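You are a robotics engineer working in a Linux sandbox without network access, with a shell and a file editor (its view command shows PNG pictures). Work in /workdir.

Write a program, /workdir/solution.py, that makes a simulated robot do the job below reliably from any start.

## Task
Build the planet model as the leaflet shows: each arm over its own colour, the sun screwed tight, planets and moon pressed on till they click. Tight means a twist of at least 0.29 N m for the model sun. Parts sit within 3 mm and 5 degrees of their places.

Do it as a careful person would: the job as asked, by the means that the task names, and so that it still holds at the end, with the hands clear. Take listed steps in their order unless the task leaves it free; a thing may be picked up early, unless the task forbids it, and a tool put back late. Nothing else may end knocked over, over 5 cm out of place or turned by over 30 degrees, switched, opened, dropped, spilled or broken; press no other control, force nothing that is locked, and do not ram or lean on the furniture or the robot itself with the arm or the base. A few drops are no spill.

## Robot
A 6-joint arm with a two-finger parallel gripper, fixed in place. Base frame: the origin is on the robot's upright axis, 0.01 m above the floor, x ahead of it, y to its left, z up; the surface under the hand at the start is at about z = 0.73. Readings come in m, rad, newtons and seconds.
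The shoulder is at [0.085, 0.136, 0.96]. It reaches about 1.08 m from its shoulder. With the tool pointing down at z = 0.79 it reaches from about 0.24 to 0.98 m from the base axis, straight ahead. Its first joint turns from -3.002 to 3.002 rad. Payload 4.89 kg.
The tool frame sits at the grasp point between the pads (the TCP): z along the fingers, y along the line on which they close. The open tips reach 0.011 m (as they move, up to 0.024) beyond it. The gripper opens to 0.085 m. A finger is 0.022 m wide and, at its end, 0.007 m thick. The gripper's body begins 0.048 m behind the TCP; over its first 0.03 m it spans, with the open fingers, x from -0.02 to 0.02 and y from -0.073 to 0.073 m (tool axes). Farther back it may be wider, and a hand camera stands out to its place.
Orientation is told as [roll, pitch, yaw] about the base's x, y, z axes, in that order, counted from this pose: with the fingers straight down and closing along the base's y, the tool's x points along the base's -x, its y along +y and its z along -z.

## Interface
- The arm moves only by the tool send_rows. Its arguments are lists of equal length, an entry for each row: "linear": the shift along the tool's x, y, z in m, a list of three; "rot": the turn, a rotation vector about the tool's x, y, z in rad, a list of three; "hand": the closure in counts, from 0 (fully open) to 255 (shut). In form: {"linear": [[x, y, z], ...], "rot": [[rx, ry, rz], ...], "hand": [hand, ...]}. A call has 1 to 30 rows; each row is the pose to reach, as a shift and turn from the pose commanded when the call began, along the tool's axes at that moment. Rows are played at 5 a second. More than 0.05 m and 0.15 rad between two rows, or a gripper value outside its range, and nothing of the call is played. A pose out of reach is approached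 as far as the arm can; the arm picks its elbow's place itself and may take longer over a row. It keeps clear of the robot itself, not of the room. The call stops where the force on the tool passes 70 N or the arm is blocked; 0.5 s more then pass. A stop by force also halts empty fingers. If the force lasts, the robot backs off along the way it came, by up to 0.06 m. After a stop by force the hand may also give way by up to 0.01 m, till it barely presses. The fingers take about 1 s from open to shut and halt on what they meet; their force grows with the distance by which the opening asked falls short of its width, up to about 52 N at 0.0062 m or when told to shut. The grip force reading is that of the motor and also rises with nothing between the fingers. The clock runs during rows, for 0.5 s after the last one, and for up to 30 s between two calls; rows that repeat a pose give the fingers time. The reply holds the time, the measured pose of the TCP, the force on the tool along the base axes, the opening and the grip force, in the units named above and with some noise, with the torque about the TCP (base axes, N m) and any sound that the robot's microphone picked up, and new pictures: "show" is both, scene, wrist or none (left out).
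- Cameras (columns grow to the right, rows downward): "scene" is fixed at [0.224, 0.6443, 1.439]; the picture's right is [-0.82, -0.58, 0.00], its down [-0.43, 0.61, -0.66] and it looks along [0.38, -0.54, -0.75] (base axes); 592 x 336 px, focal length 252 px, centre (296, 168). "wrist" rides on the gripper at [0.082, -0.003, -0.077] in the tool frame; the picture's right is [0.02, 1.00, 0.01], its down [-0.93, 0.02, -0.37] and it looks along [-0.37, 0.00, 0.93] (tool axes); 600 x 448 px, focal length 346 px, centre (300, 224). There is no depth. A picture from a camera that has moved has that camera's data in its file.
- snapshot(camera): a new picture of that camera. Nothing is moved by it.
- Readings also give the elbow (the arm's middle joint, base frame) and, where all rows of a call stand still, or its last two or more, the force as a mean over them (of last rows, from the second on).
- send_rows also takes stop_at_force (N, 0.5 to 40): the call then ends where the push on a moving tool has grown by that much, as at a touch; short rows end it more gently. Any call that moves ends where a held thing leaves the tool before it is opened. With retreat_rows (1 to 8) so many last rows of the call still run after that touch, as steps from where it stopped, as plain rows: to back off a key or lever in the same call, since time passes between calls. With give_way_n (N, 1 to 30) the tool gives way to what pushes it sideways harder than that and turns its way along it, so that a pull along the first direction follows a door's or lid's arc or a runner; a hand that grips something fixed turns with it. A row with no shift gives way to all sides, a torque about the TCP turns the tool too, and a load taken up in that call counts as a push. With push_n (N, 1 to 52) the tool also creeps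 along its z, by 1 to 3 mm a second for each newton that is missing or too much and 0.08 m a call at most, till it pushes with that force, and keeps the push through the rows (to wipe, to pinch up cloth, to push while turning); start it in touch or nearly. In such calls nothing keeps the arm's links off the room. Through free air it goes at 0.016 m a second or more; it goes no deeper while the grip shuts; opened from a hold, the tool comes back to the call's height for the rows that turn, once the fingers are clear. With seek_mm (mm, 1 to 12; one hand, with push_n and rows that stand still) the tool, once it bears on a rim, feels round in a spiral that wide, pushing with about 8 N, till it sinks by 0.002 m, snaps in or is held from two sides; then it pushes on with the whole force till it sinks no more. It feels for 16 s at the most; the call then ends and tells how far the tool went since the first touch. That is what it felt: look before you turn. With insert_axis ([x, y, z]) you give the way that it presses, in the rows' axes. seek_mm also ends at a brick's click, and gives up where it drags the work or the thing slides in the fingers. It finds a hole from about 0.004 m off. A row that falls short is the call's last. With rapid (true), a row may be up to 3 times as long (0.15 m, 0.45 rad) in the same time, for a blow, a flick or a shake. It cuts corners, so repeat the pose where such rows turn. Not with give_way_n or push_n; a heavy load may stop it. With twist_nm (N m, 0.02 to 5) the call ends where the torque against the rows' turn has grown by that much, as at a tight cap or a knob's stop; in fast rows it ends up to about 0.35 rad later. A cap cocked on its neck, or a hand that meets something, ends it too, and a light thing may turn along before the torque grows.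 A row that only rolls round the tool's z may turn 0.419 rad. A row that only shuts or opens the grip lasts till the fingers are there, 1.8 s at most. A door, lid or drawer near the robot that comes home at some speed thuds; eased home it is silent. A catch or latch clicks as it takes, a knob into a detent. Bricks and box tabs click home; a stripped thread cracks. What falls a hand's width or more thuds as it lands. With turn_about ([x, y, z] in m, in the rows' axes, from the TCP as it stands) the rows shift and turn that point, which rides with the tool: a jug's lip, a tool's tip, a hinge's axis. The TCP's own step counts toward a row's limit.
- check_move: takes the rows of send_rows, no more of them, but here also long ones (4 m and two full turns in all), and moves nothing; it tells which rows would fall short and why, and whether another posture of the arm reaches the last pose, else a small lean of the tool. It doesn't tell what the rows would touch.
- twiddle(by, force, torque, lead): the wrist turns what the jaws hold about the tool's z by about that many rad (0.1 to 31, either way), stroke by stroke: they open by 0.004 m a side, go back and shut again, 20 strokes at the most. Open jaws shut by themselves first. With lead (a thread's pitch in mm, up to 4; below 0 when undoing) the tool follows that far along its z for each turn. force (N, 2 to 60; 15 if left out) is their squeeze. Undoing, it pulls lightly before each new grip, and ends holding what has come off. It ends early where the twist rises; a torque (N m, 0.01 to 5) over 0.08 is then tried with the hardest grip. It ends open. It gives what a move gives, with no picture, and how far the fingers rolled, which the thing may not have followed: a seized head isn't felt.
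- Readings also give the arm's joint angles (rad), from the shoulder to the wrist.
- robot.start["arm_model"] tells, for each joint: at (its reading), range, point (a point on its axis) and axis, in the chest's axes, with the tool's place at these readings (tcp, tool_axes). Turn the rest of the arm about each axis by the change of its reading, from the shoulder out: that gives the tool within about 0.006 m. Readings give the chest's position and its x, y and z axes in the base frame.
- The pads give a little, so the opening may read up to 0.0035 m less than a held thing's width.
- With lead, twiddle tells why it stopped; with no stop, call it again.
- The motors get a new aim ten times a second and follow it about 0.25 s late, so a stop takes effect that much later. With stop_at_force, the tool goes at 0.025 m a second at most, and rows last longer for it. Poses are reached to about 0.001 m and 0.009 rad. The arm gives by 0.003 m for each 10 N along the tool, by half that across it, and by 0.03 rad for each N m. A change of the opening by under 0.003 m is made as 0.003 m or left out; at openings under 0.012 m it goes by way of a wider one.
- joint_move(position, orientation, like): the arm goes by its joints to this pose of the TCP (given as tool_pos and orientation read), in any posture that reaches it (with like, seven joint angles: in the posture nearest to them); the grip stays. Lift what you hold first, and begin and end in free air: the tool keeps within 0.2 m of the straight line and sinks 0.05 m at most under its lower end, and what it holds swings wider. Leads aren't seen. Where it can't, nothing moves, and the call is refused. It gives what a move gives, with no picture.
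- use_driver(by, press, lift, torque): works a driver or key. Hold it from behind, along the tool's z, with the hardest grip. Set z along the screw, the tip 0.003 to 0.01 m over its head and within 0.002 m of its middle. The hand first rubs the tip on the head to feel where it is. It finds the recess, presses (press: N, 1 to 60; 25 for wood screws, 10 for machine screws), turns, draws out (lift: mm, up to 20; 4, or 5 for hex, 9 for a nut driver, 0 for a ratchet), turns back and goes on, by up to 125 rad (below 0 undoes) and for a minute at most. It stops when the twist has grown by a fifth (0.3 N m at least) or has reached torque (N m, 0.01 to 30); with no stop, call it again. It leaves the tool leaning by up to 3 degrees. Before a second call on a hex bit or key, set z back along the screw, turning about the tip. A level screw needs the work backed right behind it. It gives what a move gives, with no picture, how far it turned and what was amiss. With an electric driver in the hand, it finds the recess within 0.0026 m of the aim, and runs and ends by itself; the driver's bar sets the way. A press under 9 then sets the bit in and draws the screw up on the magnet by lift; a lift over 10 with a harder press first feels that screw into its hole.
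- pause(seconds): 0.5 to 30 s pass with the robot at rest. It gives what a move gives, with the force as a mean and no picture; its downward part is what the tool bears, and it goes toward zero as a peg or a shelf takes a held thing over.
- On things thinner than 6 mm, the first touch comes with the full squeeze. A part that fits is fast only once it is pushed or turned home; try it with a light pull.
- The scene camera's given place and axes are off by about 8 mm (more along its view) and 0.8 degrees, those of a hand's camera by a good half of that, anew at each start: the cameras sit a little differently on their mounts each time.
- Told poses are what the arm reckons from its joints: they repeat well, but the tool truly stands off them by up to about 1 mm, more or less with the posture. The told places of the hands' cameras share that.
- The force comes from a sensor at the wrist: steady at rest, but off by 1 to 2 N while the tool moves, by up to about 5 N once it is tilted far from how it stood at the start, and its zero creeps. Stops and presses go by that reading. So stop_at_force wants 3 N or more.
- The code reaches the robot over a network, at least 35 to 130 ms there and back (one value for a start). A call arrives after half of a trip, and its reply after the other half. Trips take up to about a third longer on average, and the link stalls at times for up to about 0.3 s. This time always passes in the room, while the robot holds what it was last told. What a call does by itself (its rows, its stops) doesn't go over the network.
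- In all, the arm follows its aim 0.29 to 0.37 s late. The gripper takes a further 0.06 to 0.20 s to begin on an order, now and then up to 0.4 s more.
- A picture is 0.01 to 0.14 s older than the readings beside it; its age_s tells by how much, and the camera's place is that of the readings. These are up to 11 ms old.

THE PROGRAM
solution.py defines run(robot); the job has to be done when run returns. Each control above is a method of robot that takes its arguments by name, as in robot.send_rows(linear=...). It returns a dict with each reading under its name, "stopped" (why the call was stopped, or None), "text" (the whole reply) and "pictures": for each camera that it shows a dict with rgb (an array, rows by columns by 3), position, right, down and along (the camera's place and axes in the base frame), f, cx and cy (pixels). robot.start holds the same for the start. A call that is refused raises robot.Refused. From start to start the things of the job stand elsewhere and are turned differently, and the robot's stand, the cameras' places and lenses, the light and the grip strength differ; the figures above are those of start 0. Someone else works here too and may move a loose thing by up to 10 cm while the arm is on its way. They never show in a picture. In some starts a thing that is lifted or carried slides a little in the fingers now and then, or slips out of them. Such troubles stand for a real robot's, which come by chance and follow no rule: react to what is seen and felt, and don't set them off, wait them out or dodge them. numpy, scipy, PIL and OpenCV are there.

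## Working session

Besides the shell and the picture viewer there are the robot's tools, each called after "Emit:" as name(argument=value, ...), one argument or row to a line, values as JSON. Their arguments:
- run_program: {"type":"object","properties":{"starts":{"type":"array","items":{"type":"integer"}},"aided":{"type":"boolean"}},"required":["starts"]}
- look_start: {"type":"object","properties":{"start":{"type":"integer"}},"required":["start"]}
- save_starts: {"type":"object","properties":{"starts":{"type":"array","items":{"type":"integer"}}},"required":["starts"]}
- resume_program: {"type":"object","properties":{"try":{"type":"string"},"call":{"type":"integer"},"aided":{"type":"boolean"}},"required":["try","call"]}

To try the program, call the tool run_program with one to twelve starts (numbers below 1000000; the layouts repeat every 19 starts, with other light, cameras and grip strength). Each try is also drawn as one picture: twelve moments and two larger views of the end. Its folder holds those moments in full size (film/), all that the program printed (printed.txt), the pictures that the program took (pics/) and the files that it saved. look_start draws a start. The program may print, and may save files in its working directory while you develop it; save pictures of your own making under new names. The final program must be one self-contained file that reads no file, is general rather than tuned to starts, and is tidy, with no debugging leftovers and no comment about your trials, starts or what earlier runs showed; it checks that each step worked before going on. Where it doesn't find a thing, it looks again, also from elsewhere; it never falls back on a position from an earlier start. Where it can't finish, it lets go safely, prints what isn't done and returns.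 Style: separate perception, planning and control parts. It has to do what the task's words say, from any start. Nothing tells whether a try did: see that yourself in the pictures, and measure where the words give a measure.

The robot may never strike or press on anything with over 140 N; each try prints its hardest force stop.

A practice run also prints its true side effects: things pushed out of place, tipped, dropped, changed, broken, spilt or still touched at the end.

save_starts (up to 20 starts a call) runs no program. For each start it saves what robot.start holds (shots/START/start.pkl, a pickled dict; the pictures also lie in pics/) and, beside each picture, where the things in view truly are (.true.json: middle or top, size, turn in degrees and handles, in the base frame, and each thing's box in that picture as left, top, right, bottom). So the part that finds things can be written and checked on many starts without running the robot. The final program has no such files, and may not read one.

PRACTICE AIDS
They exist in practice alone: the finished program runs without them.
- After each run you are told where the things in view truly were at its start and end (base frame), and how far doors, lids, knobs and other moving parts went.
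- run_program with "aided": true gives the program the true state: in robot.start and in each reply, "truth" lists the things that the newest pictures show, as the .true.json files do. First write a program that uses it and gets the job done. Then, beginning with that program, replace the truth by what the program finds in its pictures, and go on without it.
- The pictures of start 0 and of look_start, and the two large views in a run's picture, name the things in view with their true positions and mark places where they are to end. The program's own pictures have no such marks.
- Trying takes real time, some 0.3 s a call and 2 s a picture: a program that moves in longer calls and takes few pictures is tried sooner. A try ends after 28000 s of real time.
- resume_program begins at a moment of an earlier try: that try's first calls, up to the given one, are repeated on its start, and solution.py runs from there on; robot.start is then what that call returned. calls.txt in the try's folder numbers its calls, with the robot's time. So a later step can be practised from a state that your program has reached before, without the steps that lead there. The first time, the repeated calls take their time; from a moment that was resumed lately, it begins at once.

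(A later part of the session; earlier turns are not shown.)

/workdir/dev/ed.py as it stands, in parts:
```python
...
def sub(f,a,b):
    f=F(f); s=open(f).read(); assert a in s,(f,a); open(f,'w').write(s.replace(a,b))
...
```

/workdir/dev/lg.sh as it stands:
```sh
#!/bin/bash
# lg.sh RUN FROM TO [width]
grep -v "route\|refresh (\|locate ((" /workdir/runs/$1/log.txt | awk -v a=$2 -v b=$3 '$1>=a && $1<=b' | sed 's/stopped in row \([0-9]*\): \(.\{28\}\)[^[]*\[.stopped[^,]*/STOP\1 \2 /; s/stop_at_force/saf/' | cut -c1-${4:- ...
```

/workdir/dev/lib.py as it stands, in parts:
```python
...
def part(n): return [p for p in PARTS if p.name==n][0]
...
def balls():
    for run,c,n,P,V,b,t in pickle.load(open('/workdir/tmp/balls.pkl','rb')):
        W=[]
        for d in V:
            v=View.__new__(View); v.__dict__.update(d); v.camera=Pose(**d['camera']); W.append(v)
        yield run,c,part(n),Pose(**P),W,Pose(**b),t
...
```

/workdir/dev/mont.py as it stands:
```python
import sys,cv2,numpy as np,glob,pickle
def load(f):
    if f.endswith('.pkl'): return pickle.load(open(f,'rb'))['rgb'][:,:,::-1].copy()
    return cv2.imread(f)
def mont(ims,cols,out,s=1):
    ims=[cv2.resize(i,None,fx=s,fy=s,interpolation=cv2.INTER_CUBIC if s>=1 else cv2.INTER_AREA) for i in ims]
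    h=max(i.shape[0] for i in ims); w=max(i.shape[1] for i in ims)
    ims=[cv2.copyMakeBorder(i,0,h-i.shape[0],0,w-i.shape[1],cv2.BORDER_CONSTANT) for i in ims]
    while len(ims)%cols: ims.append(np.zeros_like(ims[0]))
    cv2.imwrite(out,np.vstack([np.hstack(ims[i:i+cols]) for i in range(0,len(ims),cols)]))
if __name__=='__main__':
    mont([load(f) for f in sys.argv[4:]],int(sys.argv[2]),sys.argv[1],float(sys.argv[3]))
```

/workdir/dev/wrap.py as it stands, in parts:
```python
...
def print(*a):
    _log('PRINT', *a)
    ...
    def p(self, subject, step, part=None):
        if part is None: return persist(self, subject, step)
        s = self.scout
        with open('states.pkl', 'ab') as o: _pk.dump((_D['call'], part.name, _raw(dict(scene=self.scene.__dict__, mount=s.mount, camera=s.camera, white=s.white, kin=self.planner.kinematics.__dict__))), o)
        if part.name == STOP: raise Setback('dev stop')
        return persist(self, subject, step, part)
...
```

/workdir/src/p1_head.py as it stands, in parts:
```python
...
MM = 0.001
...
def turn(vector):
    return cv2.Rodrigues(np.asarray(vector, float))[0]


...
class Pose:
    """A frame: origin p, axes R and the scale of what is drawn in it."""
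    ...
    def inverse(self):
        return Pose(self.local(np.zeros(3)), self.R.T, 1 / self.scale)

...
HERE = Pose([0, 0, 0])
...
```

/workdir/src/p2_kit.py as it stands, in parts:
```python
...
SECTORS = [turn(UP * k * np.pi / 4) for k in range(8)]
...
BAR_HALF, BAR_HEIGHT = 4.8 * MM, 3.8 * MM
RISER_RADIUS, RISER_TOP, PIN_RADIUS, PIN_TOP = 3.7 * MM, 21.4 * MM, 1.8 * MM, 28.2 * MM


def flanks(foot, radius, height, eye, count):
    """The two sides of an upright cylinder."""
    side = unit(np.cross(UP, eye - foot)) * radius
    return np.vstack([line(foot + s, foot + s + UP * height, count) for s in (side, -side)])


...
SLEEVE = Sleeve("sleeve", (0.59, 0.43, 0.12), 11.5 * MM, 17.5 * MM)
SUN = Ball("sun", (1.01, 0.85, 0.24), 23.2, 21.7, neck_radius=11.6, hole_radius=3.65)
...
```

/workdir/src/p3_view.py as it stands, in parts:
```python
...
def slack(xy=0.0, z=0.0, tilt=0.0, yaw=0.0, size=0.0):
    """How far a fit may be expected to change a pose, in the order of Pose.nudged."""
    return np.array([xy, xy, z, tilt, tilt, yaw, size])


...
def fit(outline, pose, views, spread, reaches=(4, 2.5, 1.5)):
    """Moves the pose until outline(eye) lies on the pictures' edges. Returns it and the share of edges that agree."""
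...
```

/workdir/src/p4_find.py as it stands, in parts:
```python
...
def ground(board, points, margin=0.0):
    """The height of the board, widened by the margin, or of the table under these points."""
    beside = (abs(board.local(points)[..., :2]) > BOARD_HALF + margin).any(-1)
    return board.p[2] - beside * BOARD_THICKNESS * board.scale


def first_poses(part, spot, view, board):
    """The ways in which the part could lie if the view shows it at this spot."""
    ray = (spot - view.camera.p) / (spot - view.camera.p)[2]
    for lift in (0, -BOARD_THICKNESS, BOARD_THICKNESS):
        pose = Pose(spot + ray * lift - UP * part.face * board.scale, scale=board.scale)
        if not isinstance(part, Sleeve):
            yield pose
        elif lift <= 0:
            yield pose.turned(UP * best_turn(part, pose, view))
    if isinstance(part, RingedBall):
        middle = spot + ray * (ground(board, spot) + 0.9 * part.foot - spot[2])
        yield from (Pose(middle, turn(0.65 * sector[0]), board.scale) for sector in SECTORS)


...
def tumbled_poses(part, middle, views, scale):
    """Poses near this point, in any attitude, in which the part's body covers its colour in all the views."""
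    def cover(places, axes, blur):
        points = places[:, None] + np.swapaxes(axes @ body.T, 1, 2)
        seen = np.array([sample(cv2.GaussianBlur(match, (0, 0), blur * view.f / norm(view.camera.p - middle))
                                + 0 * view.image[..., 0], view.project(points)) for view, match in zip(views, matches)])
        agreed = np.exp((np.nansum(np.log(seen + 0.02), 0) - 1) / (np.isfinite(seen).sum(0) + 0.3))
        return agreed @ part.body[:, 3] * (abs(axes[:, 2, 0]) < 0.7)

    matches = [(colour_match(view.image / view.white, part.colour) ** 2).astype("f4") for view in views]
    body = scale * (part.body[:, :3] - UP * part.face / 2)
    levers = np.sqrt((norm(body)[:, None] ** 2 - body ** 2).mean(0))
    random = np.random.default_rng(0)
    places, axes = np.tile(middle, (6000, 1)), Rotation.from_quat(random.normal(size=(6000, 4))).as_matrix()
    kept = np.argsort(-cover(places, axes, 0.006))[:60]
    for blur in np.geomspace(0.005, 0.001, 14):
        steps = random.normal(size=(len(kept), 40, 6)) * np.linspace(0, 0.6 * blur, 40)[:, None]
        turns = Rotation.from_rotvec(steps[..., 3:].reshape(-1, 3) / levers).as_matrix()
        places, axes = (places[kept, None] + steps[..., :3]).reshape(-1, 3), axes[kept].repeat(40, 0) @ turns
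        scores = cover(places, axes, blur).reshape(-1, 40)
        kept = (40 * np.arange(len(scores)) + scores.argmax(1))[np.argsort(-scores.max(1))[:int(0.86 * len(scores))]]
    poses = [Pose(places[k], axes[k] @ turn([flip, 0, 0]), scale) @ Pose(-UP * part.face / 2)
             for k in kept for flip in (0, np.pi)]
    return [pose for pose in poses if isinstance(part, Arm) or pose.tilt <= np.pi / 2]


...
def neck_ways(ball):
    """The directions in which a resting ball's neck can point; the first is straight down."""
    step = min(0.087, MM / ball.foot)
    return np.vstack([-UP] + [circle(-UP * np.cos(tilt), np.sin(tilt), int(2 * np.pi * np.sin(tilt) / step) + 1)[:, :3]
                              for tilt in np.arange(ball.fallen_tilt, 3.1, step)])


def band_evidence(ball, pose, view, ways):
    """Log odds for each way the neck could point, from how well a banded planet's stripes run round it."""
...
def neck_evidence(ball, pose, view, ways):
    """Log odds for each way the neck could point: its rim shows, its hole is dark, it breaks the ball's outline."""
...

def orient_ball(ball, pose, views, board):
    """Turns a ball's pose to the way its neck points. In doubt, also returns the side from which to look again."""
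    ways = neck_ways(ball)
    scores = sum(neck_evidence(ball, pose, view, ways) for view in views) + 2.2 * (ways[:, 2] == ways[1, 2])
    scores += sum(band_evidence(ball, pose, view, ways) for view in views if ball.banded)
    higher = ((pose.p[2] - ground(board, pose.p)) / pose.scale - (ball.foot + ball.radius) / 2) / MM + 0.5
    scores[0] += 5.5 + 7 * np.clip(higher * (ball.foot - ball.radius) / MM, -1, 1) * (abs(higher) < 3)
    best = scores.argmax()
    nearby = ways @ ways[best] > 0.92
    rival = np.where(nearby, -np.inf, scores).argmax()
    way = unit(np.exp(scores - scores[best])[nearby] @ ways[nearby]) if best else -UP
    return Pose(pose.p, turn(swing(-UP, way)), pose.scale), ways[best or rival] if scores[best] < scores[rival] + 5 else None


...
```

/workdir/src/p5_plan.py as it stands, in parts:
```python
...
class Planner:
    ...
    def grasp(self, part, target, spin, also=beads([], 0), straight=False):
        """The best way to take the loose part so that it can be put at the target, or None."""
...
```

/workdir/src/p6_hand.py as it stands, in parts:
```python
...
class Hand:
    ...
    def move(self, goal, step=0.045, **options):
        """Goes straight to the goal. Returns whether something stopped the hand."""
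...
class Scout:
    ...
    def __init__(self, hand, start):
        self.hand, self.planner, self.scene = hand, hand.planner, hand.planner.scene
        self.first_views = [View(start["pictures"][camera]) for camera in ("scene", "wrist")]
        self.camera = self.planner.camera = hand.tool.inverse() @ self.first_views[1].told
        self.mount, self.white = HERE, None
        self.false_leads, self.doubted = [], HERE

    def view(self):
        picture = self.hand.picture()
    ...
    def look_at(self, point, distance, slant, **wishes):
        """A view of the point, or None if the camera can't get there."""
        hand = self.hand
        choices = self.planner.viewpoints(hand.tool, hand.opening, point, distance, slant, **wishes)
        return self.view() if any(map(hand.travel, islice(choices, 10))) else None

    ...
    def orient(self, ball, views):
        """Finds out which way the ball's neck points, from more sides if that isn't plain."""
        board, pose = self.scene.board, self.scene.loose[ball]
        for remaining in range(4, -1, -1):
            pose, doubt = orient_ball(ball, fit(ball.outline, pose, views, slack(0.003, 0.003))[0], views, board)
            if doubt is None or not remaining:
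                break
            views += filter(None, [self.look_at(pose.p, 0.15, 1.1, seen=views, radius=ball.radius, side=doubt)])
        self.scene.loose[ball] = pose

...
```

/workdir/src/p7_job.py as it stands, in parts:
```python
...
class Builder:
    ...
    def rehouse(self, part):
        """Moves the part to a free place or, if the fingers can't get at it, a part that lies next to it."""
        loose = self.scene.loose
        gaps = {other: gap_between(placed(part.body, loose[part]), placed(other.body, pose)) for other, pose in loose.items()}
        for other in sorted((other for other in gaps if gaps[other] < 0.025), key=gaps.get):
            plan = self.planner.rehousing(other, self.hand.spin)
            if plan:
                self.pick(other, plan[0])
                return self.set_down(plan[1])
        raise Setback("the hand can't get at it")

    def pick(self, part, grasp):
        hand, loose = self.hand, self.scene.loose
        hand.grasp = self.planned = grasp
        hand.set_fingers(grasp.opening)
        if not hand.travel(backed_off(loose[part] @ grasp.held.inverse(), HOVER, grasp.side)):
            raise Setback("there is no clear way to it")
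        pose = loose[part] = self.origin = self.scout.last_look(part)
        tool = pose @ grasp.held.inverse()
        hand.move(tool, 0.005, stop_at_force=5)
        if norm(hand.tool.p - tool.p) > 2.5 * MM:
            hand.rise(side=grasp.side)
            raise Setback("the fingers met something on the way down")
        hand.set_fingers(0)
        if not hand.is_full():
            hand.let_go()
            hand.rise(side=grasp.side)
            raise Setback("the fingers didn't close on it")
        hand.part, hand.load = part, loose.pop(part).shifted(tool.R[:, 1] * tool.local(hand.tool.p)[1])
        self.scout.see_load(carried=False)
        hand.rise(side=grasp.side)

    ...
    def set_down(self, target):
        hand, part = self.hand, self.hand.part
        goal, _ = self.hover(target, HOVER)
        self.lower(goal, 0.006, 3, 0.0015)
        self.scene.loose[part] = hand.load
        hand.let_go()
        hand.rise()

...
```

```bash
cd /workdir && cat dev/build.py dev/wrap.py dev/t_ori2.py dev/t_sun.py dev/mkset.py; cat dev/x_flip.py dev/x_drop.py; cat dev/ed.py; df -h . | tail -1
```

```text
"""build.py [final] | [stop=NAME] [resume=RUN:CALL]"""
import sys,glob,pickle,base64
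s=''.join(open(f).read().rstrip('\n')+'\n\n\n' for f in sorted(glob.glob('/workdir/src/p*.py'))).rstrip('\n')+'\n'
o=dict(a.split('=') for a in sys.argv[1:] if '=' in a); st=None
if 'resume' in o:
    run,call=o['resume'].split(':'); f=open(f'/workdir/runs/{run}/states.pkl','rb')
    while True:
        x=pickle.load(f)
        if str(x[0])==call or x[1]==call: st=base64.b64encode(pickle.dumps(x)).decode(); print('resume',run,x[0],x[1]); break
if 'final' not in sys.argv: s+=f'STOP={o.get("stop")!r}\nSTATE={st!r}\n'+open('/workdir/dev/wrap.py').read()
open('/workdir/solution.py','w').write(s); compile(s,'s','exec'); print(s.count('\n'),'lines')
if 'extra' in o: open('/workdir/solution.py','a').write(open('/workdir/dev/'+o['extra']).read())


# ---- dev recorder ----
import pickle as _pk, time as _time, traceback as _tb, builtins as _bi, base64 as _b64
np.set_printoptions(precision=4, suppress=True, linewidth=250)
_D = dict(call=0, t=0.0, truth={}, log=None, ev=[], b=None, depth=0)
LIMIT = 1300
def _log(*a):
    if _D['log'] is None: _D['log'] = open('log.txt', 'w')
    _bi.print('%4d %6.1f' % (_D['call'], _D['t']), *a, file=_D['log'], flush=True)
def print(*a):
    _log('PRINT', *a)
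def _fmt(x):
    if isinstance(x, Pose): return '<%.1f %.1f %.1f y%.1f t%.1f>' % (*x.p * 1000, np.degrees(x.yaw), np.degrees(x.tilt))
    if isinstance(x, (Sleeve, Ball)): return x.name
    if isinstance(x, View): return 'v%d' % getattr(x, 'call', 0)
    if isinstance(x, Target): return 'T%d' % len(x.goals)
    if isinstance(x, (float, np.floating)): return '%.4g' % x
    if isinstance(x, np.ndarray): return str(x) if x.size < 5 else '[%d]' % len(x)
    if isinstance(x, dict): return '{' + ', '.join(_fmt(k) + ':' + _fmt(v) for k, v in x.items()) + '}'
    if isinstance(x, (list, tuple)): return '(' + ' '.join(map(_fmt, x)) + ')'
    if isinstance(x, (Builder, Scout, Hand, Planner)): return ''
    return str(x)
def _raw(x):
    if isinstance(x, Pose): return ('Pose', x.p, x.R, x.scale)
    if isinstance(x, (Sleeve, Ball)): return ('Part', x.name)
    if isinstance(x, View): return ('View', getattr(x, 'call', 0), getattr(x, 'hid', ()), _raw(x.camera), x.white, _raw(x.told), x.f)
    if isinstance(x, dict): return ('dict', [(_raw(k), _raw(v)) for k, v in x.items()])
    if isinstance(x, (list, tuple)): return ('list', [_raw(v) for v in x])
    if isinstance(x, (Builder, Scout, Hand, Planner)): return None
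    return x
def _cook(x, view=None):
    if not isinstance(x, tuple): return x
    if x[0] == 'Pose': return Pose(*x[1:])
    if x[0] == 'Part': return [p for p in PARTS if p.name == x[1]][0]
    if x[0] == 'View': return view(*x[1:])
    if x[0] == 'dict': return {_cook(k, view): _cook(v, view) for k, v in x[1]}
    return [_cook(v, view) for v in x[1]]
def _true(part):
    s = _D['b'].scene.stand.scale if _D['b'].scene.stand else 1
    for (n, size), (c, t) in _D['truth'].items():
        n = n.split()[-1]
        if part == n or (part != 'stand' and (n == part.name.lower() or (n == 'arm' and isinstance(part, Arm) and abs((part.pins[0, 0] + .0192) * s - size) < .005))):
            return 'TRUE@%d %s y%s t%s z%s' % (c, t['centre'], t['yaw'], t['tilt'], t['foot_top_z'])
    return ''
def _spy(owner, name, keep=False, pre=False, extra=None):
    f = owner[name] if isinstance(owner, dict) else getattr(owner, name)
    def g(*a, **k):
        if name == 'locate': a, k = (*a, k.get('centre'), k.get('reach', .3), list(k.get('guesses', ()))), {}
        if pre: _log('>', name, _fmt(a))
        t0 = _time.process_time(); r = f(*a, **k); dt = _time.process_time() - t0
        if not pre: _log(name, _fmt(a), '->', _fmt(r), '%.1fs' % dt if dt > 1 else '', extra(a, r) if extra else '')
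        if keep:
            with open('events.pkl', 'ab') as o: _pk.dump((name, _D['call'], _raw(a), _raw(r), dict(_D['truth'])), o)
        return r
    owner.__setitem__(name, g) if isinstance(owner, dict) else setattr(owner, name, g)
_part_truth = lambda a, r: _true([x for x in a if isinstance(x, (Sleeve, Ball))][0])
def _setup():
    G = globals()
    for n in ('confirm', 'measure_held', 'measure_pin', 'shows_mounted', 'orient_ball', 'orient_ring', 'locate_on_peg'): _spy(G, n, True, extra=_part_truth)
    for n in ('track_stand', 'calibrate'): _spy(G, n, True, extra=lambda a, r: _true('stand'))
    for n in ('locate', 'refine_board', 'find_leaflet', 'read_sectors', 'recover_stand', 'sight_stand'): _spy(G, n, True)
    _spy(Scout, 'inspect', extra=_part_truth); _spy(Scout, 'refresh', True); _spy(Scout, 'identify', True, extra=lambda a, r: '%.2f' % measure(a[1], a[0].scene.loose[a[1]], a[2])[1] if a[1] in a[0].scene.loose else 'gone')
    for n in ('install', 'rehouse', 'pick', 'set_down', 'clear_away'): _spy(Builder, n, pre=True)
    _spy(Builder, 'tighten')
    _spy(Builder, 'lower', extra=lambda a, r: 'end' + _fmt(a[0].hand.load)); _spy(Planner, 'grasp'); _spy(Planner, 'route')
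    vi = View.__init__
    def v(self, picture, mount=HERE, hidden=()):
        vi(self, picture, mount, hidden); self.call = _D['call']; self.hid = hidden
    View.__init__ = v
    persist = Builder.persist
    def p(self, subject, step, part=None):
        if part is None: return persist(self, subject, step)
        s = self.scout
        with open('states.pkl', 'ab') as o: _pk.dump((_D['call'], part.name, _raw(dict(scene=self.scene.__dict__, mount=s.mount, camera=s.camera, white=s.white, kin=self.planner.kinematics.__dict__))), o)
        if part.name == STOP: raise Setback('dev stop')
        return persist(self, subject, step, part)
    Builder.persist = p
class _Robot:
    def __init__(s, r): s.r = r; s.start = r.start; s.Refused = r.Refused
    def send_rows(s, **k):
        if _D['call'] > LIMIT: raise SystemError('too long')
        r = s.r.send_rows(**k); _D['call'] += 1; _D['t'] = r['time']
        if k.get('show'):
            for t in r.get('truth') or []:
                if 'size' in t: _D['truth'][(t['name'], t['size'][0])] = (_D['call'], t)
        opts = {a: b for a, b in k.items() if a not in ('linear', 'rot', 'hand')}
        more = [l[:150] for l in r['text'].split('\n') if not l.startswith(('time', 'tool_pos', 'orient', 'wrist_f', 'ft_t', 'grip_w', 'finger_f', 'joint', 'elbow', 'chest', 'mean f', 'truth'))]
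        _log('    .', len(k['hand']), k['hand'][0], opts or '', r['tool_pos'], r['orientation'], 'F', r['wrist_force'], 'T', r['ft_torque'][2], 'w', r['grip_width'], (r['stopped'] or '')[:70], more or '')
        return r
_run = run
def run(robot):
    _setup()
    init = Builder.__init__
    def i(self, r):
        _D['b'] = self
        if not STATE: return init(self, r)
        _D['call'], _, st = _pk.loads(_b64.b64decode(STATE)); st = _cook(st)
        self.scene = Scene(); self.scene.__dict__.update(st['scene']); kin = Kinematics.__new__(Kinematics); kin.__dict__.update(st['kin'])
        r.start = dict(r.start); r.start['pictures'] = {c: robot.snapshot(camera=c)['pictures'][c] for c in ('scene', 'wrist')}; _D['call'] += 2
        Kinematics.__init__ = lambda k, s: k.__dict__.update(st['kin'])
        init(self, r); self.scene.__dict__.update(st['scene']); self.scout.mount, self.scout.white = st['mount'], st['white']; self.planner.camera = st['camera'] @ st['mount']
        Scout.survey = lambda s: None
    Builder.__init__ = i
    try: _run(_Robot(robot))
    except Exception:
        _log(_tb.format_exc()); _bi.print(_tb.format_exc()[-120:])
from lib import *
import collections
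N=collections.Counter(); out=[]
for run,c,k,P,V,b,t in balls():
    if sys.argv[1:] and k.name not in sys.argv[1:]: continue
    P=fit(k.outline,P,V,slack(.003,.003))[0]
    Q,d=orient_ball(k,P,V,b); N[k.name,t['tilt']>10]+=1
    if d is not None or abs(np.degrees(Q.tilt)-t['tilt'])>6: print(run,c,k.name,len(V),'%.0f'%np.degrees(Q.tilt),t['tilt'],'doubt' if d is not None else '',end='; ')
print(N)
from lib import *
ims=[]
for run,c,k,P,V,b,t in balls():
    if '%s:%d'%(run,c) not in sys.argv[1:]: continue
    P=fit(k.outline,P,V,slack(.003,.003))[0]; W=neck_ways(k); E=np.array([neck_evidence(k,P,v,W) for v in V]); s=E.sum(0)
    j=np.where(abs(np.degrees(np.arccos(-W[:,2]))-t['tilt'])<4,s,-99).argmax(); print(run,c,E[:,0],E[:,j],np.degrees(np.arccos(-W[j,2])),s.max())
    for v in V[:3]:
        Q,_=fit(k.outline,Pose(P.p,scale=P.scale),[v],slack(MM,MM),(2,1.5)); Q=Pose(Q.p,turn(swing(-UP,W[j])),Q.scale)
        z=3; im=cv2.resize(v.c['rgb'][:,:,::-1],None,fx=z,fy=z,interpolation=cv2.INTER_CUBIC)
        for u in v.project(Q(np.vstack([circle(-UP*k.foot,k.neck_radius,24),circle(-UP*k.foot,k.hole_radius,8)])[:,:3])): cv2.circle(im,tuple(np.round((u+.5)*z-.5).astype(int).tolist()),1,(255,0,255),-1)
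        ims.append(draw(im,v,k,Pose(Q.p,scale=Q.scale),(255,0,0),z))
mont(ims,3,'/workdir/tmp/m.png')
# crops of every recorded ball, saved small
from lib import *
out=[x for x in pickle.load(open('/workdir/tmp/balls.pkl','rb')) if not any(x[0]==r[14:].replace('_start','s') for r in R(sys.argv[1]))]
def small(v,p):
    u=np.round(v.project(p)).astype(int); h=70; x,y=np.clip(u-h,0,[600-2*h,448-2*h])
    w=copy(v); w.image=v.image[y:y+2*h,x:x+2*h].copy(); w.field=v.field[y:y+2*h,x:x+2*h].copy(); w.middle=v.middle-[x,y]; w.c=dict(rgb=v.c['rgb'][y:y+2*h,x:x+2*h].copy())
    d=dict(w.__dict__); d['camera']=w.camera.__dict__; del d['told']; return d
for run in R(sys.argv[1]):
    if not os.path.exists(run+'/events.pkl') or not os.path.exists(run+'/pics'): continue
    E=list(events(run,'set' if '024_' in run else 'orient_ball')); last=None
    for i,(n,c,(k,P,V,b),_,T) in enumerate(E):
        if n!='set' and i+1<len(E) and E[i+1][2][2][0].call==V[0].call: continue
        t=tru(T,k); key=t and (tuple(t['centre']),t['tilt'])
        if not t or key==last or norm(np.array(t['centre'])-P.p)>.005: continue
        last=key
        out.append((run[14:].replace('_start','s'),c,k.name,P.__dict__,[small(v,P.p) for v in V],b.__dict__,t))
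pickle.dump(out,open('/workdir/tmp/balls.pkl','wb')); print(len(out))

LIMIT = 2600
_install = Builder.install
_X = dict(rng=None, done=set())
def _flip(self, part, axes):
    pose = self.scout.inspect(part)
    for a in axes:
        target = self.planner.parking(part, a, pose.p)
        grasp = target.goals and self.planner.grasp(part, target, self.hand.spin)
        if grasp:
            self.pick(part, grasp); self.set_down(target); _log('DROP flipped', part.name, _fmt(self.scene.loose[part])); return
    _log('DROP cannot flip', part.name)
def _inst(self, part):
    rng = _X['rng'] = _X['rng'] or np.random.default_rng(int(self.scene.stand.p[0] * 1e6))
    first = part not in _X['done']; _X['done'].add(part)
    if first and rng.random() < (0.7 if part.name in ('Saturn', 'sleeve', 'sun') else 0.3):
        s = rng.choice([-1, 1])
        if isinstance(part, Sleeve):
            _flip(self, part, [turn([s * 1.57, 0, 0]), turn([-s * 1.57, 0, 0])])
            if isinstance(part, Arm) and rng.random() < .5: _flip(self, part, [turn([r, 0, 0]) for r in (3.0, -3.0)])
        elif part.name == 'Saturn': _flip(self, part, [turn(heading(k * .8) * 1.85) for k in range(8)])
        else:
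            for _ in range(rng.integers(1, 3)): _flip(self, part, [turn(heading(k * .8) * 1.3) @ self.scene.loose[part].R for k in range(8)])
        if isinstance(part, Sleeve) or part.name == 'Saturn': del self.scene.loose[part]
    _install(self, part)
Builder.install = _inst

LIMIT = 2200
_pick, _send = Builder.pick, _Robot.send_rows
_X = dict(n=None, rng=None, done=set())
_see = Scout.see_load
def _see_load(self, carried):
    r = _see(self, carried)
    if not carried:
        _X['rng'] = _X['rng'] or np.random.default_rng(int(self.scene.stand.p[0] * 1e6))
        _X['n'] = None
        if self.hand.part not in _X['done'] and _X['rng'].random() < 0.3: _X['n'] = int(_X['rng'].integers(3, 30))
        _X['done'].add(self.hand.part)
    return r
Scout.see_load = _see_load
def _send_rows(s, **k):
    hand = _D['b'].hand
    if not hand.part: _X['n'] = None
    if _X['n'] is None or k.get('show'): return _send(s, **k)
    n = _X['n']
    if n >= len(k['hand']):
        _X['n'] -= len(k['hand']); return _send(s, **k)
    _X['n'] = None; _log('DROP', hand.part.name)
    c = int(np.interp(hand.opening / MM + 7, [0, 9, 13.3, 18.3, 25.4, 35.1, 52.3, 68.3, 85], [255, 230, 215, 200, 180, 150, 100, 50, 0]))
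    m = min(n + 2, len(k['hand']))
    _send(s, **{**k, 'linear': k['linear'][:m], 'rot': k['rot'][:m], 'hand': [255] * n + [c] * (m - n)})
    r = dict(_send(s, linear=[[0, 0, 0]] * 2, rot=[[0, 0, 0]] * 2, hand=[255] * 2)); r['stopped'] = 'dev drop'
    return r
_Robot.send_rows = _send_rows
import glob
def F(n): return glob.glob(f'/workdir/src/p{n}*.py')[0] if isinstance(n,int) else n
def sub(f,a,b):
    f=F(f); s=open(f).read(); assert a in s,(f,a); open(f,'w').write(s.replace(a,b))
def between(f,a,b,new):
    f=F(f); s=open(f).read(); i=s.index(a); j=s.index(b,i+1) if b else len(s); open(f,'w').write(s[:i]+new+s[j:])
/dev/vda        252G  7.3G   74G   9% /
```

```bash
cd /workdir/dev && cat > t_h.py <<'EOF'
from lib import *
import collections
D=collections.defaultdict(list)
for run,c,k,P,V,b,t in balls():
    P=fit(k.outline,P,V,slack(.003,.003))[0]
    h=((P.p[2]-ground(b,P.p))/P.scale-(k.foot+k.radius)/2)/MM+.5
    W=neck_ways(k); s=sum(neck_evidence(k,P,v,W) for v in V)+sum(band_evidence(k,P,v,W) for v in V if k.banded)
    D[k.name,t['tilt']>10].append((h,s[0]-s[1:].max(),len(V),run,c,t['tilt']))
for (n,tip),L in sorted(D.items()):
    h=np.array([x[0] for x in L]); e=np.array([x[1] for x in L])
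    print(n,'tipped' if tip else 'up',len(L),'h',np.percentile(h,[0,10,50,90,100]).round(1),'ev',np.percentile(e,[0,10,50,90,100]).round(1))
pickle.dump(dict(D),open('/workdir/tmp/h.pkl','wb'))
print([(round(x[0],1),round(x[1],1),x[2],x[5]) for x in D['sun',True]])
EOF
python t_h.py | sed 's/np.float64//g; s/np.float32//g'
```

```text
Earth up 16 h [0.1 0.5 1.2 1.6 1.8] ev [-1.3  1.   3.8 23.3 27.3]
Earth tipped 3 h [0.1 0.1 0.1 0.1 0.1] ev [-15.3 -15.2 -14.9 -12.5 -11.8]
Jupiter up 26 h [0.6 0.6 1.1 1.4 1.5] ev [ 2.8  7.3 10.4 16.4 24. ]
Jupiter tipped 23 h [-2.1 -1.7 -1.  -0.2  0. ] ev [-54.9 -51.9 -37.9 -26.6 -17.7]
Mars up 13 h [0.1 0.3 0.8 1.  1.1] ev [ 0.1  2.9 25.2 33.9 35.5]
Mars tipped 5 h [-0.6 -0.5 -0.5 -0.4 -0.3] ev [-25.3 -23.  -16.2  -9.1  -5. ]
Mercury up 17 h [-0.2 -0.1  0.3  0.9  1. ] ev [ 3.7  7.7  9.6 31.  36.1]
Mercury tipped 15 h [-1.3 -0.9 -0.6 -0.2  0.6] ev [-32.1 -24.1 -11.1  -2.9   5.8]
Neptune up 19 h [0.5 0.8 1.1 1.5 8.1] ev [-2.  -1.6  1.8 12.4 17.5]
Neptune tipped 8 h [-1.1 -0.9 -0.3  0.   0.2] ev [-57.9 -30.7 -14.2  -5.9  -1.7]
Uranus up 19 h [0.1 0.5 1.  1.2 1.3] ev [-2.  -1.2  1.2  7.2  9.8]
Uranus tipped 11 h [-1.  -0.9 -0.4 -0.2 -0.2] ev [-18.2 -16.5  -7.4  -1.4   1.6]
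Venus up 18 h [-0.   0.1  0.5  0.9  1. ] ev [ 1.   1.3  4.1 11.4 14.6]
Venus tipped 8 h [-1.2 -1.1 -1.  -0.4 -0. ] ev [-17.  -15.1 -12.6  -5.9  -4.3]
moon up 19 h [-0.2 -0.   0.4  0.9  1.3] ev [-2.1  0.4  2.3 18.1 19.3]
moon tipped 14 h [-1.9 -0.9 -0.7 -0.4 -0.2] ev [-26.2 -13.8  -4.4   0.1   0.5]
sun up 14 h [-0.8 -0.7 -0.3  0.   0.1] ev [-5.8 -5.1 -2.7  0.8  6.2]
sun tipped 18 h [-1.2 -1.1 -0.4  0.5  0.6] ev [-64.6 -46.6 -29.7  -6.   -3.1]
[((0.6), (-44.2), 7, 95), ((0.5), (-64.6), 7, 95), ((0.0), (-33.4), 7, 98), ((0.5), (-47.5), 7, 95), ((-0.4), (-46.2), 7, 122), ((-0.4), (-32.2), 7, 122), ((-0.5), (-35.5), 4, 122), ((-0.4), (-29.3), 7, 122), ((-0.3), (-15.4), 7, 54), ((-0.9), (-6.1), 3, 54), ((-1.1), (-12.3), 3, 54), ((-1.2), (-25.5), 7, 54), ((-1.1), (-30.1), 7, 54), ((-0.4), (-5.5), 4, 54), ((-0.3), (-33.5), 4, 95), ((-0.5), (-3.1), 3, 54), ((-0.4), (-11.7), 7, 54), ((-0.4), (-19.5), 6, 54)]
```

```bash
cd /workdir/dev && cat > /tmp/e.py <<'EOF'
import sys; sys.path.insert(0,'/workdir/dev')
from ed import *
sub(4,'''def orient_ball(ball, pose, views, board):
    """Turns a ball's pose to the way its neck points. In doubt, also returns the side from which to look again."""''','''def orient_ball(ball, pose, views, board, likely_upright):
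    """Turns a ball's pose to the way its neck points. In doubt, also returns the side from which to look again."""''')
sub(4,'''    scores[0] += 5.5 + 7 * np.clip(higher * (ball.foot - ball.radius) / MM, -1, 1) * (abs(higher) < 3)
''','''    scores[0] += 7 * np.clip(higher * max(ball.foot - ball.radius, 0) / MM, -1, 1) * (abs(higher) < 3)
    scores[0] += 0.5 * ball.neck_radius / MM + (3.5 if likely_upright else -1)
''')
sub(6,'''        self.false_leads, self.doubted = [], HERE
''','''        self.false_leads, self.doubted = [], HERE
        self.upset = set()  # parts that were handled and not stood upright afterwards
''')
sub(6,'''        for remaining in range(4, -1, -1):
            pose, doubt = orient_ball(ball, fit(ball.outline, pose, views, slack(0.003, 0.003))[0], views, board)
''','''        for _ in range(2 if ball is SUN or ball in self.upset else 0):
            views += filter(None, [self.look_at(pose.p, 0.15, 1.1, seen=views, radius=ball.radius)])
        for remaining in range(4, -1, -1):
            pose, _ = fit(ball.outline, pose, views, slack(0.003, 0.003))
            pose, doubt = orient_ball(ball, pose, views, board, ball not in self.upset)
''')
sub(7,'''                self.pick(other, plan[0])
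                return self.set_down(plan[1])
''','''                self.pick(other, plan[0])
                self.set_down(plan[1])
                if self.scene.loose[other].tilt < 0.2:
                    self.scout.upset.remove(other)
                return
''')
sub(7,'''        tool = pose @ grasp.held.inverse()
        hand.move(tool, 0.005, stop_at_force=5)
''','''        tool = pose @ grasp.held.inverse()
        self.scout.upset.add(part)
        hand.move(tool, 0.005, stop_at_force=5)
''')
sub('/workdir/dev/t_ori2.py','orient_ball(k,P,V,b)','orient_ball(k,P,V,b,True)')
sub('/workdir/dev/mkset.py','(k,P,V,b),_,T','(k,P,V,b,*_r),_,T')
EOF
python /tmp/e.py; cat t_loc.py; grep -n "locate (" ../runs/026_start22/log.txt | awk '$2>880 || $1+0>0' | cut -c1-150 | tail -22 | head -8; ./lg.sh 026_start22 880 900 220
```

```text
from lib import *
ims=[]
for spec in sys.argv[1:]:
    rn,call,name=spec.split(':'); k=part(name); run=R(rn)[0]
    calls=[int(l.split()[0]) for l in open(run+'/log.txt') if ' locate (' in l]
    n,c,a,r,T=next(events(run,'locate',call=min(x for x in calls if x>=int(call))))
    parts,V,board,taken,*area=a; t=tru(T,k,board.scale); t0=time.time()
    C=sorted(candidates(k,V,board,taken,*(area[:2] or (None,.3))),key=lambda x:-x[1]); print(spec,c,len(V),t and (t['centre'],t['yaw'],t['tilt']),'%.1fs'%(time.time()-t0))
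    seen=[]
    for p,s in C:
        if len(seen)<3 and all(norm(p.p-q.p)>.02 or p.R[:,2]@q.R[:,2]<.8 for q in seen): seen.append(p); print('  ',fp(p),'%.2f gap %.4f'%(s,gap_between(body_at(k,p),taken)))
    P=np.array(t['centre']) if t else C[0][0].p
    vs=sorted([v for v in V if np.isfinite(v.colours(P[None])).all()],key=lambda v:norm(v.camera.p-P))
    for v in (vs*2)[:2]: ims.append(label(crop(v,P,140,1,[(k,C[0][0] if C else None)]),spec[-16:]+' %d'%v.call))
mont(ims,4,'/workdir/tmp/m.png')
2390:1491 3053.4 locate ((Saturn Mars) (v1487 v1489 v1491) <704.4 212.8 745.1 y-83.4 t0.0> [858] [ 0.6328 -0.0711  0.7631] 0.15 ((Mars <652.1 -125.2 7
2401:1497 3068.0 locate ((Saturn Uranus) (v1493 v1495 v1497) <704.4 212.8 745.1 y-83.4 t0.0> [858] [ 0.7461 -0.2188  0.7644] 0.15 ((Uranus <716.3 -218
2480:1552 3168.2 locate ((Saturn Uranus Neptune moon Mercury Venus Earth Mars) (v1501 v1503 v1505 v1507 v1509 v1511 v1513 v1515 v1517 v1519 v1521 v152
2579:1622 3294.3 locate ((Saturn Uranus Neptune moon Mercury Venus Earth Mars) (v1556 v1558 v1560 v1562 v1564 v1566 v1568 v1570 v1572 v1574 v1576 v158
2669:1683 3417.0 locate ((Saturn Uranus Neptune moon Mercury Venus Earth Mars) (v1632 v1634 v1636 v1638 v1640 v1642 v1644 v1646 v1648 v1650 v1652 v165
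2683:1693 3440.4 locate ((Saturn Mars) (v1687 v1689 v1693) <704.4 212.8 745.1 y-83.4 t0.0> [858] [ 0.6328 -0.0713  0.7633] 0.15 ((Mars <652.1 -125.3 7
2763:1749 3547.4 locate ((Saturn Uranus Neptune moon Mercury Venus Earth Mars) (v1697 v1699 v1701 v1703 v1705 v1707 v1709 v1711 v1713 v1715 v1717 v172
2860:1817 3670.8 locate ((Saturn Uranus Neptune moon Mercury Venus Earth Mars) (v1751 v1753 v1755 v1757 v1759 v1761 v1763 v1765 v1767 v1769 v1771 v177
 880 1861.1     . 2 255  [0.7225, -0.1076, 0.7704] [-0.009, 0.95, 1.564] F [1.0, -0.7, 3.2] T -0.12 w 0.0508  
 881 1862.3     . 2 255 {'show': 'wrist'} [0.7225, -0.1076, 0.7704] [-0.009, 0.95, 1.564] F [1.2, -0.5, 3.4] T -0.13 w 0.0508  
 881 1862.3 measure_held (Saturn <722.5 -122.7 765.8 y0.0 t0.3> <722.5 -107.6 770.4 y-90.4 t125.6> v881 False) -> <723.0 -122.6 765.8 y0.0 t0.3>  TRUE@881 [0.722, -0.123, 0.761] y-156.0 t0 z[0.744, 0.777]
 882 1863.8     . 4 255  [0.7222, -0.1079, 0.8113] [-0.007, 0.946, 1.566] F [1.5, -0.9, -0.1] T -0.12 w 0.0508  
 882 1863.8 > set_down ( T60)
 883 1868.4     . 19 255  [0.6558, -0.0632, 0.8252] [0.005, -0.909, 0.513] F [0.8, 1.7, 0.2] T -0.18 w 0.0508  
 884 1869.6     . 2 255 {'show': 'wrist'} [0.6557, -0.0631, 0.8255] [0.005, -0.908, 0.515] F [0.8, 1.9, 0.4] T -0.19 w 0.0508  
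 884 1869.6 measure_held (Saturn <663.4 -59.2 812.4 y-60.2 t106.2> <655.7 -63.1 825.5 y-150.5 t128.0> v884 True) -> <663.4 -59.1 812.5 y-58.8 t107.0>  TRUE@884 [0.666, -0.057, 0.813] y113.0 t106 z[0.776, 0.85]
 885 1871.2     . 4 255  [0.6555, -0.0629, 0.7886] [0.004, -0.894, 0.496] F [0.4, 2.0, 1.0] T -0.22 w 0.0508  
 886 1873.3     . 6 255 {'saf': 3} [0.6553, -0.063, 0.7832] [0.003, -0.894, 0.497] F [0.6, 2.2, 1.4] T -0.23 w 0.0508 STOP6 the force on the tool change , as far along as the tool got"]
 886 1873.3 lower ( <663.1 -59.1 769.5 y-60.0 t106.0> 0.006 3 0.0015) -> 0.0006074  end<662.9 -59.3 770.1 y-59.9 t106.2>
 887 1874.6     . 2 67  [0.6553, -0.063, 0.7833] [0.003, -0.894, 0.497] F [0.4, 2.3, 0.9] T -0.25 w 0.0625  
 888 1876.2     . 4 67  [0.6556, -0.0632, 0.8249] [0.002, -0.894, 0.497] F [0.0, 1.9, 0.4] T -0.24 w 0.0625  
 888 1876.2 DROP flipped Saturn <662.9 -59.3 770.1 y-59.9 t106.2>
 889 1877.8     . 4 67  [0.6563, -0.0631, 0.9853] [0.003, -0.892, 0.496] F [0.3, 2.2, 0.2] T -0.26 w 0.0625  
 890 1880.3     . 9 67  [0.6466, 0.2979, 0.9858] [0.039, -0.305, 0.34] F [0.7, 0.9, -0.1] T -0.05 w 0.0625  
 891 1881.3     . 1 67  [0.6453, 0.2977, 0.9431] [0.04, -0.307, 0.34] F [0.7, 1.3, 0.8] T -0.07 w 0.0625  
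 892 1882.5     . 2 67 {'show': 'wrist'} [0.6455, 0.2977, 0.9428] [0.04, -0.307, 0.34] F [0.6, 1.1, 0.5] T -0.06 w 0.0625  
 893 1885.5     . 11 67  [0.7522, 0.2567, 0.9194] [0.867, 0.182, 0.845] F [-1.5, 0.1, -0.3] T 0.06 w 0.0625  
 894 1886.6     . 2 67 {'show': 'wrist'} [0.752, 0.2567, 0.9197] [0.869, 0.183, 0.846] F [-1.6, 0.4, 0.0] T 0.09 w 0.0625  
 895 1892.8     . 27 67  [0.704, 0.3937, 0.921] [0.861, 0.18, 3.03] F [2.1, -0.5, 0.4] T -0.19 w 0.0625  
 896 1894.0     . 2 67 {'show': 'wrist'} [0.704, 0.3937, 0.9207] [0.861, 0.18, 3.03] F [2.2, -0.6, 0.2] T -0.2 w 0.0625  
 896 1894.0 locate_on_peg (Saturn <693.0 313.0 836.6 y53.8 t0.0> 0.0068 (v892 v894 v896)) -> None  TRUE@896 [0.634, -0.073, 0.761] y88.0 t155 z[0.731, 0.79]
 897 1900.6     . 29 67  [0.5531, 0.6255, 0.9019] [0.348, 0.588, 0.325] F [-0.6, -0.9, -0.3] T 0.02 w 0.0625  
 898 1901.8     . 2 67 {'show': 'wrist'} [0.5533, 0.6254, 0.902] [0.349, 0.588, 0.326] F [-0.7, -0.3, -0.3] T 0.07 w 0.0625  
 899 1904.5     . 10 67  [0.7059, 0.6108, 0.8994] [0.312, 0.647, -0.484] F [-1.5, 0.6, 0.0] T 0.0 w 0.0625  
 900 1905.7     . 2 67 {'show': 'wrist'} [0.7056, 0.6109, 0.8995] [0.313, 0.646, -0.482] F [-1.6, 0.6, 0.1] T -0.01 w 0.0625  
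```

```bash
cd /workdir/dev && python t_loc.py 026_start22:900:Saturn 026_start23:860:Saturn 026_start30:1120:Saturn 026_start22:1491:Saturn; grep -h "inspect\|identify\|refresh" ../runs/026_start22/log.txt | awk '$1>888 && $1<1100' | cut -c1-200
```

```text
026_start22:900:Saturn 950 22 ([0.634, -0.073, 0.761], 88.0, 155) 2.6s
   <633.5 -72.2 763.3 y0.8 t14.0> 0.19 gap 0.0578
   <625.4 -65.0 763.5 y-5.0 t35.5> 0.13 gap 0.0564
   <629.4 -63.6 765.2 y-9.9 t42.2> 0.13 gap 0.0504
026_start23:860:Saturn 907 22 ([0.426, -0.522, 0.764], -34.0, 155) 2.8s
   <403.2 -613.5 758.7 y-4.1 t30.0> 0.19 gap 0.0627
   <433.6 -518.7 773.3 y0.3 t6.8> 0.13 gap 0.0434
   <426.9 -520.2 762.9 y-2.0 t35.6> 0.13 gap 0.0438
026_start30:1120:Saturn 1174 22 ([0.608, -0.201, 0.756], -84.0, 155) 3.0s
   <602.6 -201.0 759.6 y-0.1 t6.6> 0.19 gap 0.0916
   <603.1 -198.2 758.1 y-8.8 t44.1> 0.18 gap 0.0971
   <601.1 -200.2 758.7 y-0.0 t37.8> 0.16 gap 0.0977
026_start22:1491:Saturn 1491 3 ([0.634, -0.073, 0.761], 88.0, 155) 1.4s
   <746.1 -218.8 764.4 y0.0 t32.9> 0.20 gap -0.0004
   <723.0 -205.7 774.7 y0.1 t3.4> 0.16 gap -0.0096
   <632.8 -73.2 763.1 y-0.0 t35.4> 0.14 gap 0.0583
1089 2270.7 refresh ( Saturn (v1084 v1086 v1089) [ 0.6319 -0.071   0.7644]) -> None 1.3s 
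1096 2289.3 refresh ( Saturn (v1091 v1093 v1096) [ 0.7651 -0.2338  0.7552]) -> None 1.4s 
```

View /workdir/tmp/m.png

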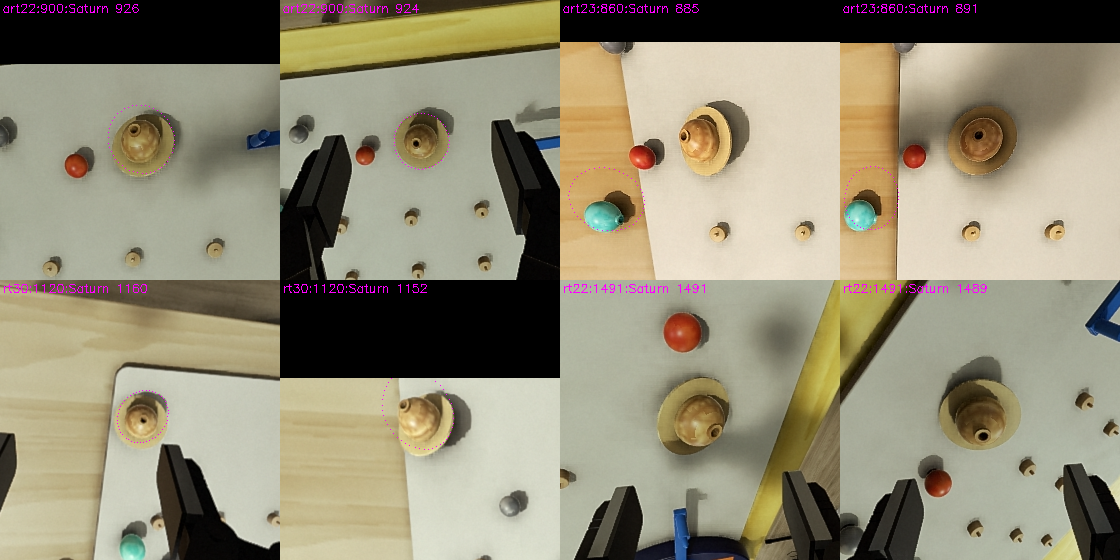

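```bash
cd /workdir/dev && cat > /tmp/e.py <<'EOF'
import sys; sys.path.insert(0,'/workdir/dev')
from ed import *
sub(4,'''    if isinstance(part, RingedBall):
        middle = spot + ray * (ground(board, spot) + 0.9 * part.foot - spot[2])
        yield from (Pose(middle, turn(0.65 * sector[0]), board.scale) for sector in SECTORS)
''','''    for height, tilt in RING_RESTS if isinstance(part, RingedBall) else []:
        middle = spot + ray * (ground(board, spot) + height - spot[2])
        yield from (Pose(middle, turn(tilt * sector[0]), board.scale) for sector in SECTORS)
''')
sub(4,"if isinstance(part, Arm) or pose.tilt <= np.pi / 2]","if part is not SLEEVE or pose.tilt <= np.pi / 2]")
sub(2,'''

def flanks(''','''RING_RESTS = [(19 * MM, 0.65), (11.5 * MM, 2.7)]  # the height and tilt of Saturn's ring when it lies on its rim


def flanks(''')
sub(2,"28.2 * MM\nRING","28.2 * MM\nRING")
EOF
python /tmp/e.py; sed -n 1,6p ../src/p2_kit.py | cut -c1-100; grep -n "RING_RESTS" -B2 -A3 ../src/p[12]*;  python t_loc.py 026_start22:900:Saturn 026_start23:860:Saturn 026_start30:1120:Saturn 026_start22:1491:Saturn
```

```text
# ==================================================================================================
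# The kit: nominal shapes, scaled to what the camera measures, and colours as shares of the board's 
# ==================================================================================================

BOARD_HALF, BOARD_THICKNESS = np.array([427.8, 169.8]) * MM, 9.0 * MM
BOARD_CORNERS = np.array([[1, 1, 0], [-1, 1, 0], [-1, -1, 0], [1, -1, 0]]) * [*BOARD_HALF, 0]
../src/p2_kit.py-15-BAR_HALF, BAR_HEIGHT = 4.8 * MM, 3.8 * MM
../src/p2_kit.py-16-RISER_RADIUS, RISER_TOP, PIN_RADIUS, PIN_TOP = 3.7 * MM, 21.4 * MM, 1.8 * MM, 28.2 * MM
../src/p2_kit.py:17:RING_RESTS = [(19 * MM, 0.65), (11.5 * MM, 2.7)]  # the height and tilt of Saturn's ring when it lies on its rim
../src/p2_kit.py-18-
../src/p2_kit.py-19-
../src/p2_kit.py-20-def flanks(foot, radius, height, eye, count):
026_start22:900:Saturn 950 22 ([0.634, -0.073, 0.761], 88.0, 155) 3.4s
   <633.5 -72.2 763.3 y0.8 t14.0> 0.19 gap 0.0578
   <630.6 -61.8 755.3 y85.7 t149.7> 0.15 gap 0.0537
   <625.3 -65.1 763.6 y-5.0 t35.6> 0.14 gap 0.0564
026_start23:860:Saturn 907 22 ([0.426, -0.522, 0.764], -34.0, 155) 3.5s
   <427.0 -520.8 759.8 y-87.8 t154.3> 0.26 gap 0.0424
   <403.3 -613.5 758.6 y-4.3 t30.1> 0.19 gap 0.0627
   <425.3 -521.6 757.7 y179.9 t155.7> 0.16 gap 0.0439
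026_start30:1120:Saturn 1174 22 ([0.608, -0.201, 0.756], -84.0, 155) 3.8s
   <609.0 -194.7 750.4 y179.9 t158.3> 0.22 gap 0.0842
   <641.1 660.3 743.5 y179.9 t153.4> 0.19 gap 0.2154
   <604.8 -195.9 752.7 y-1.2 t150.4> 0.19 gap 0.0879
026_start22:1491:Saturn 1491 3 ([0.634, -0.073, 0.761], 88.0, 155) 1.9s
   <637.8 -72.5 754.9 y-86.4 t150.1> 0.22 gap 0.0589
   <760.8 -227.7 757.3 y-180.0 t154.9> 0.20 gap 0.0101
   <745.8 -218.5 764.5 y0.0 t32.7> 0.19 gap -0.0006
```

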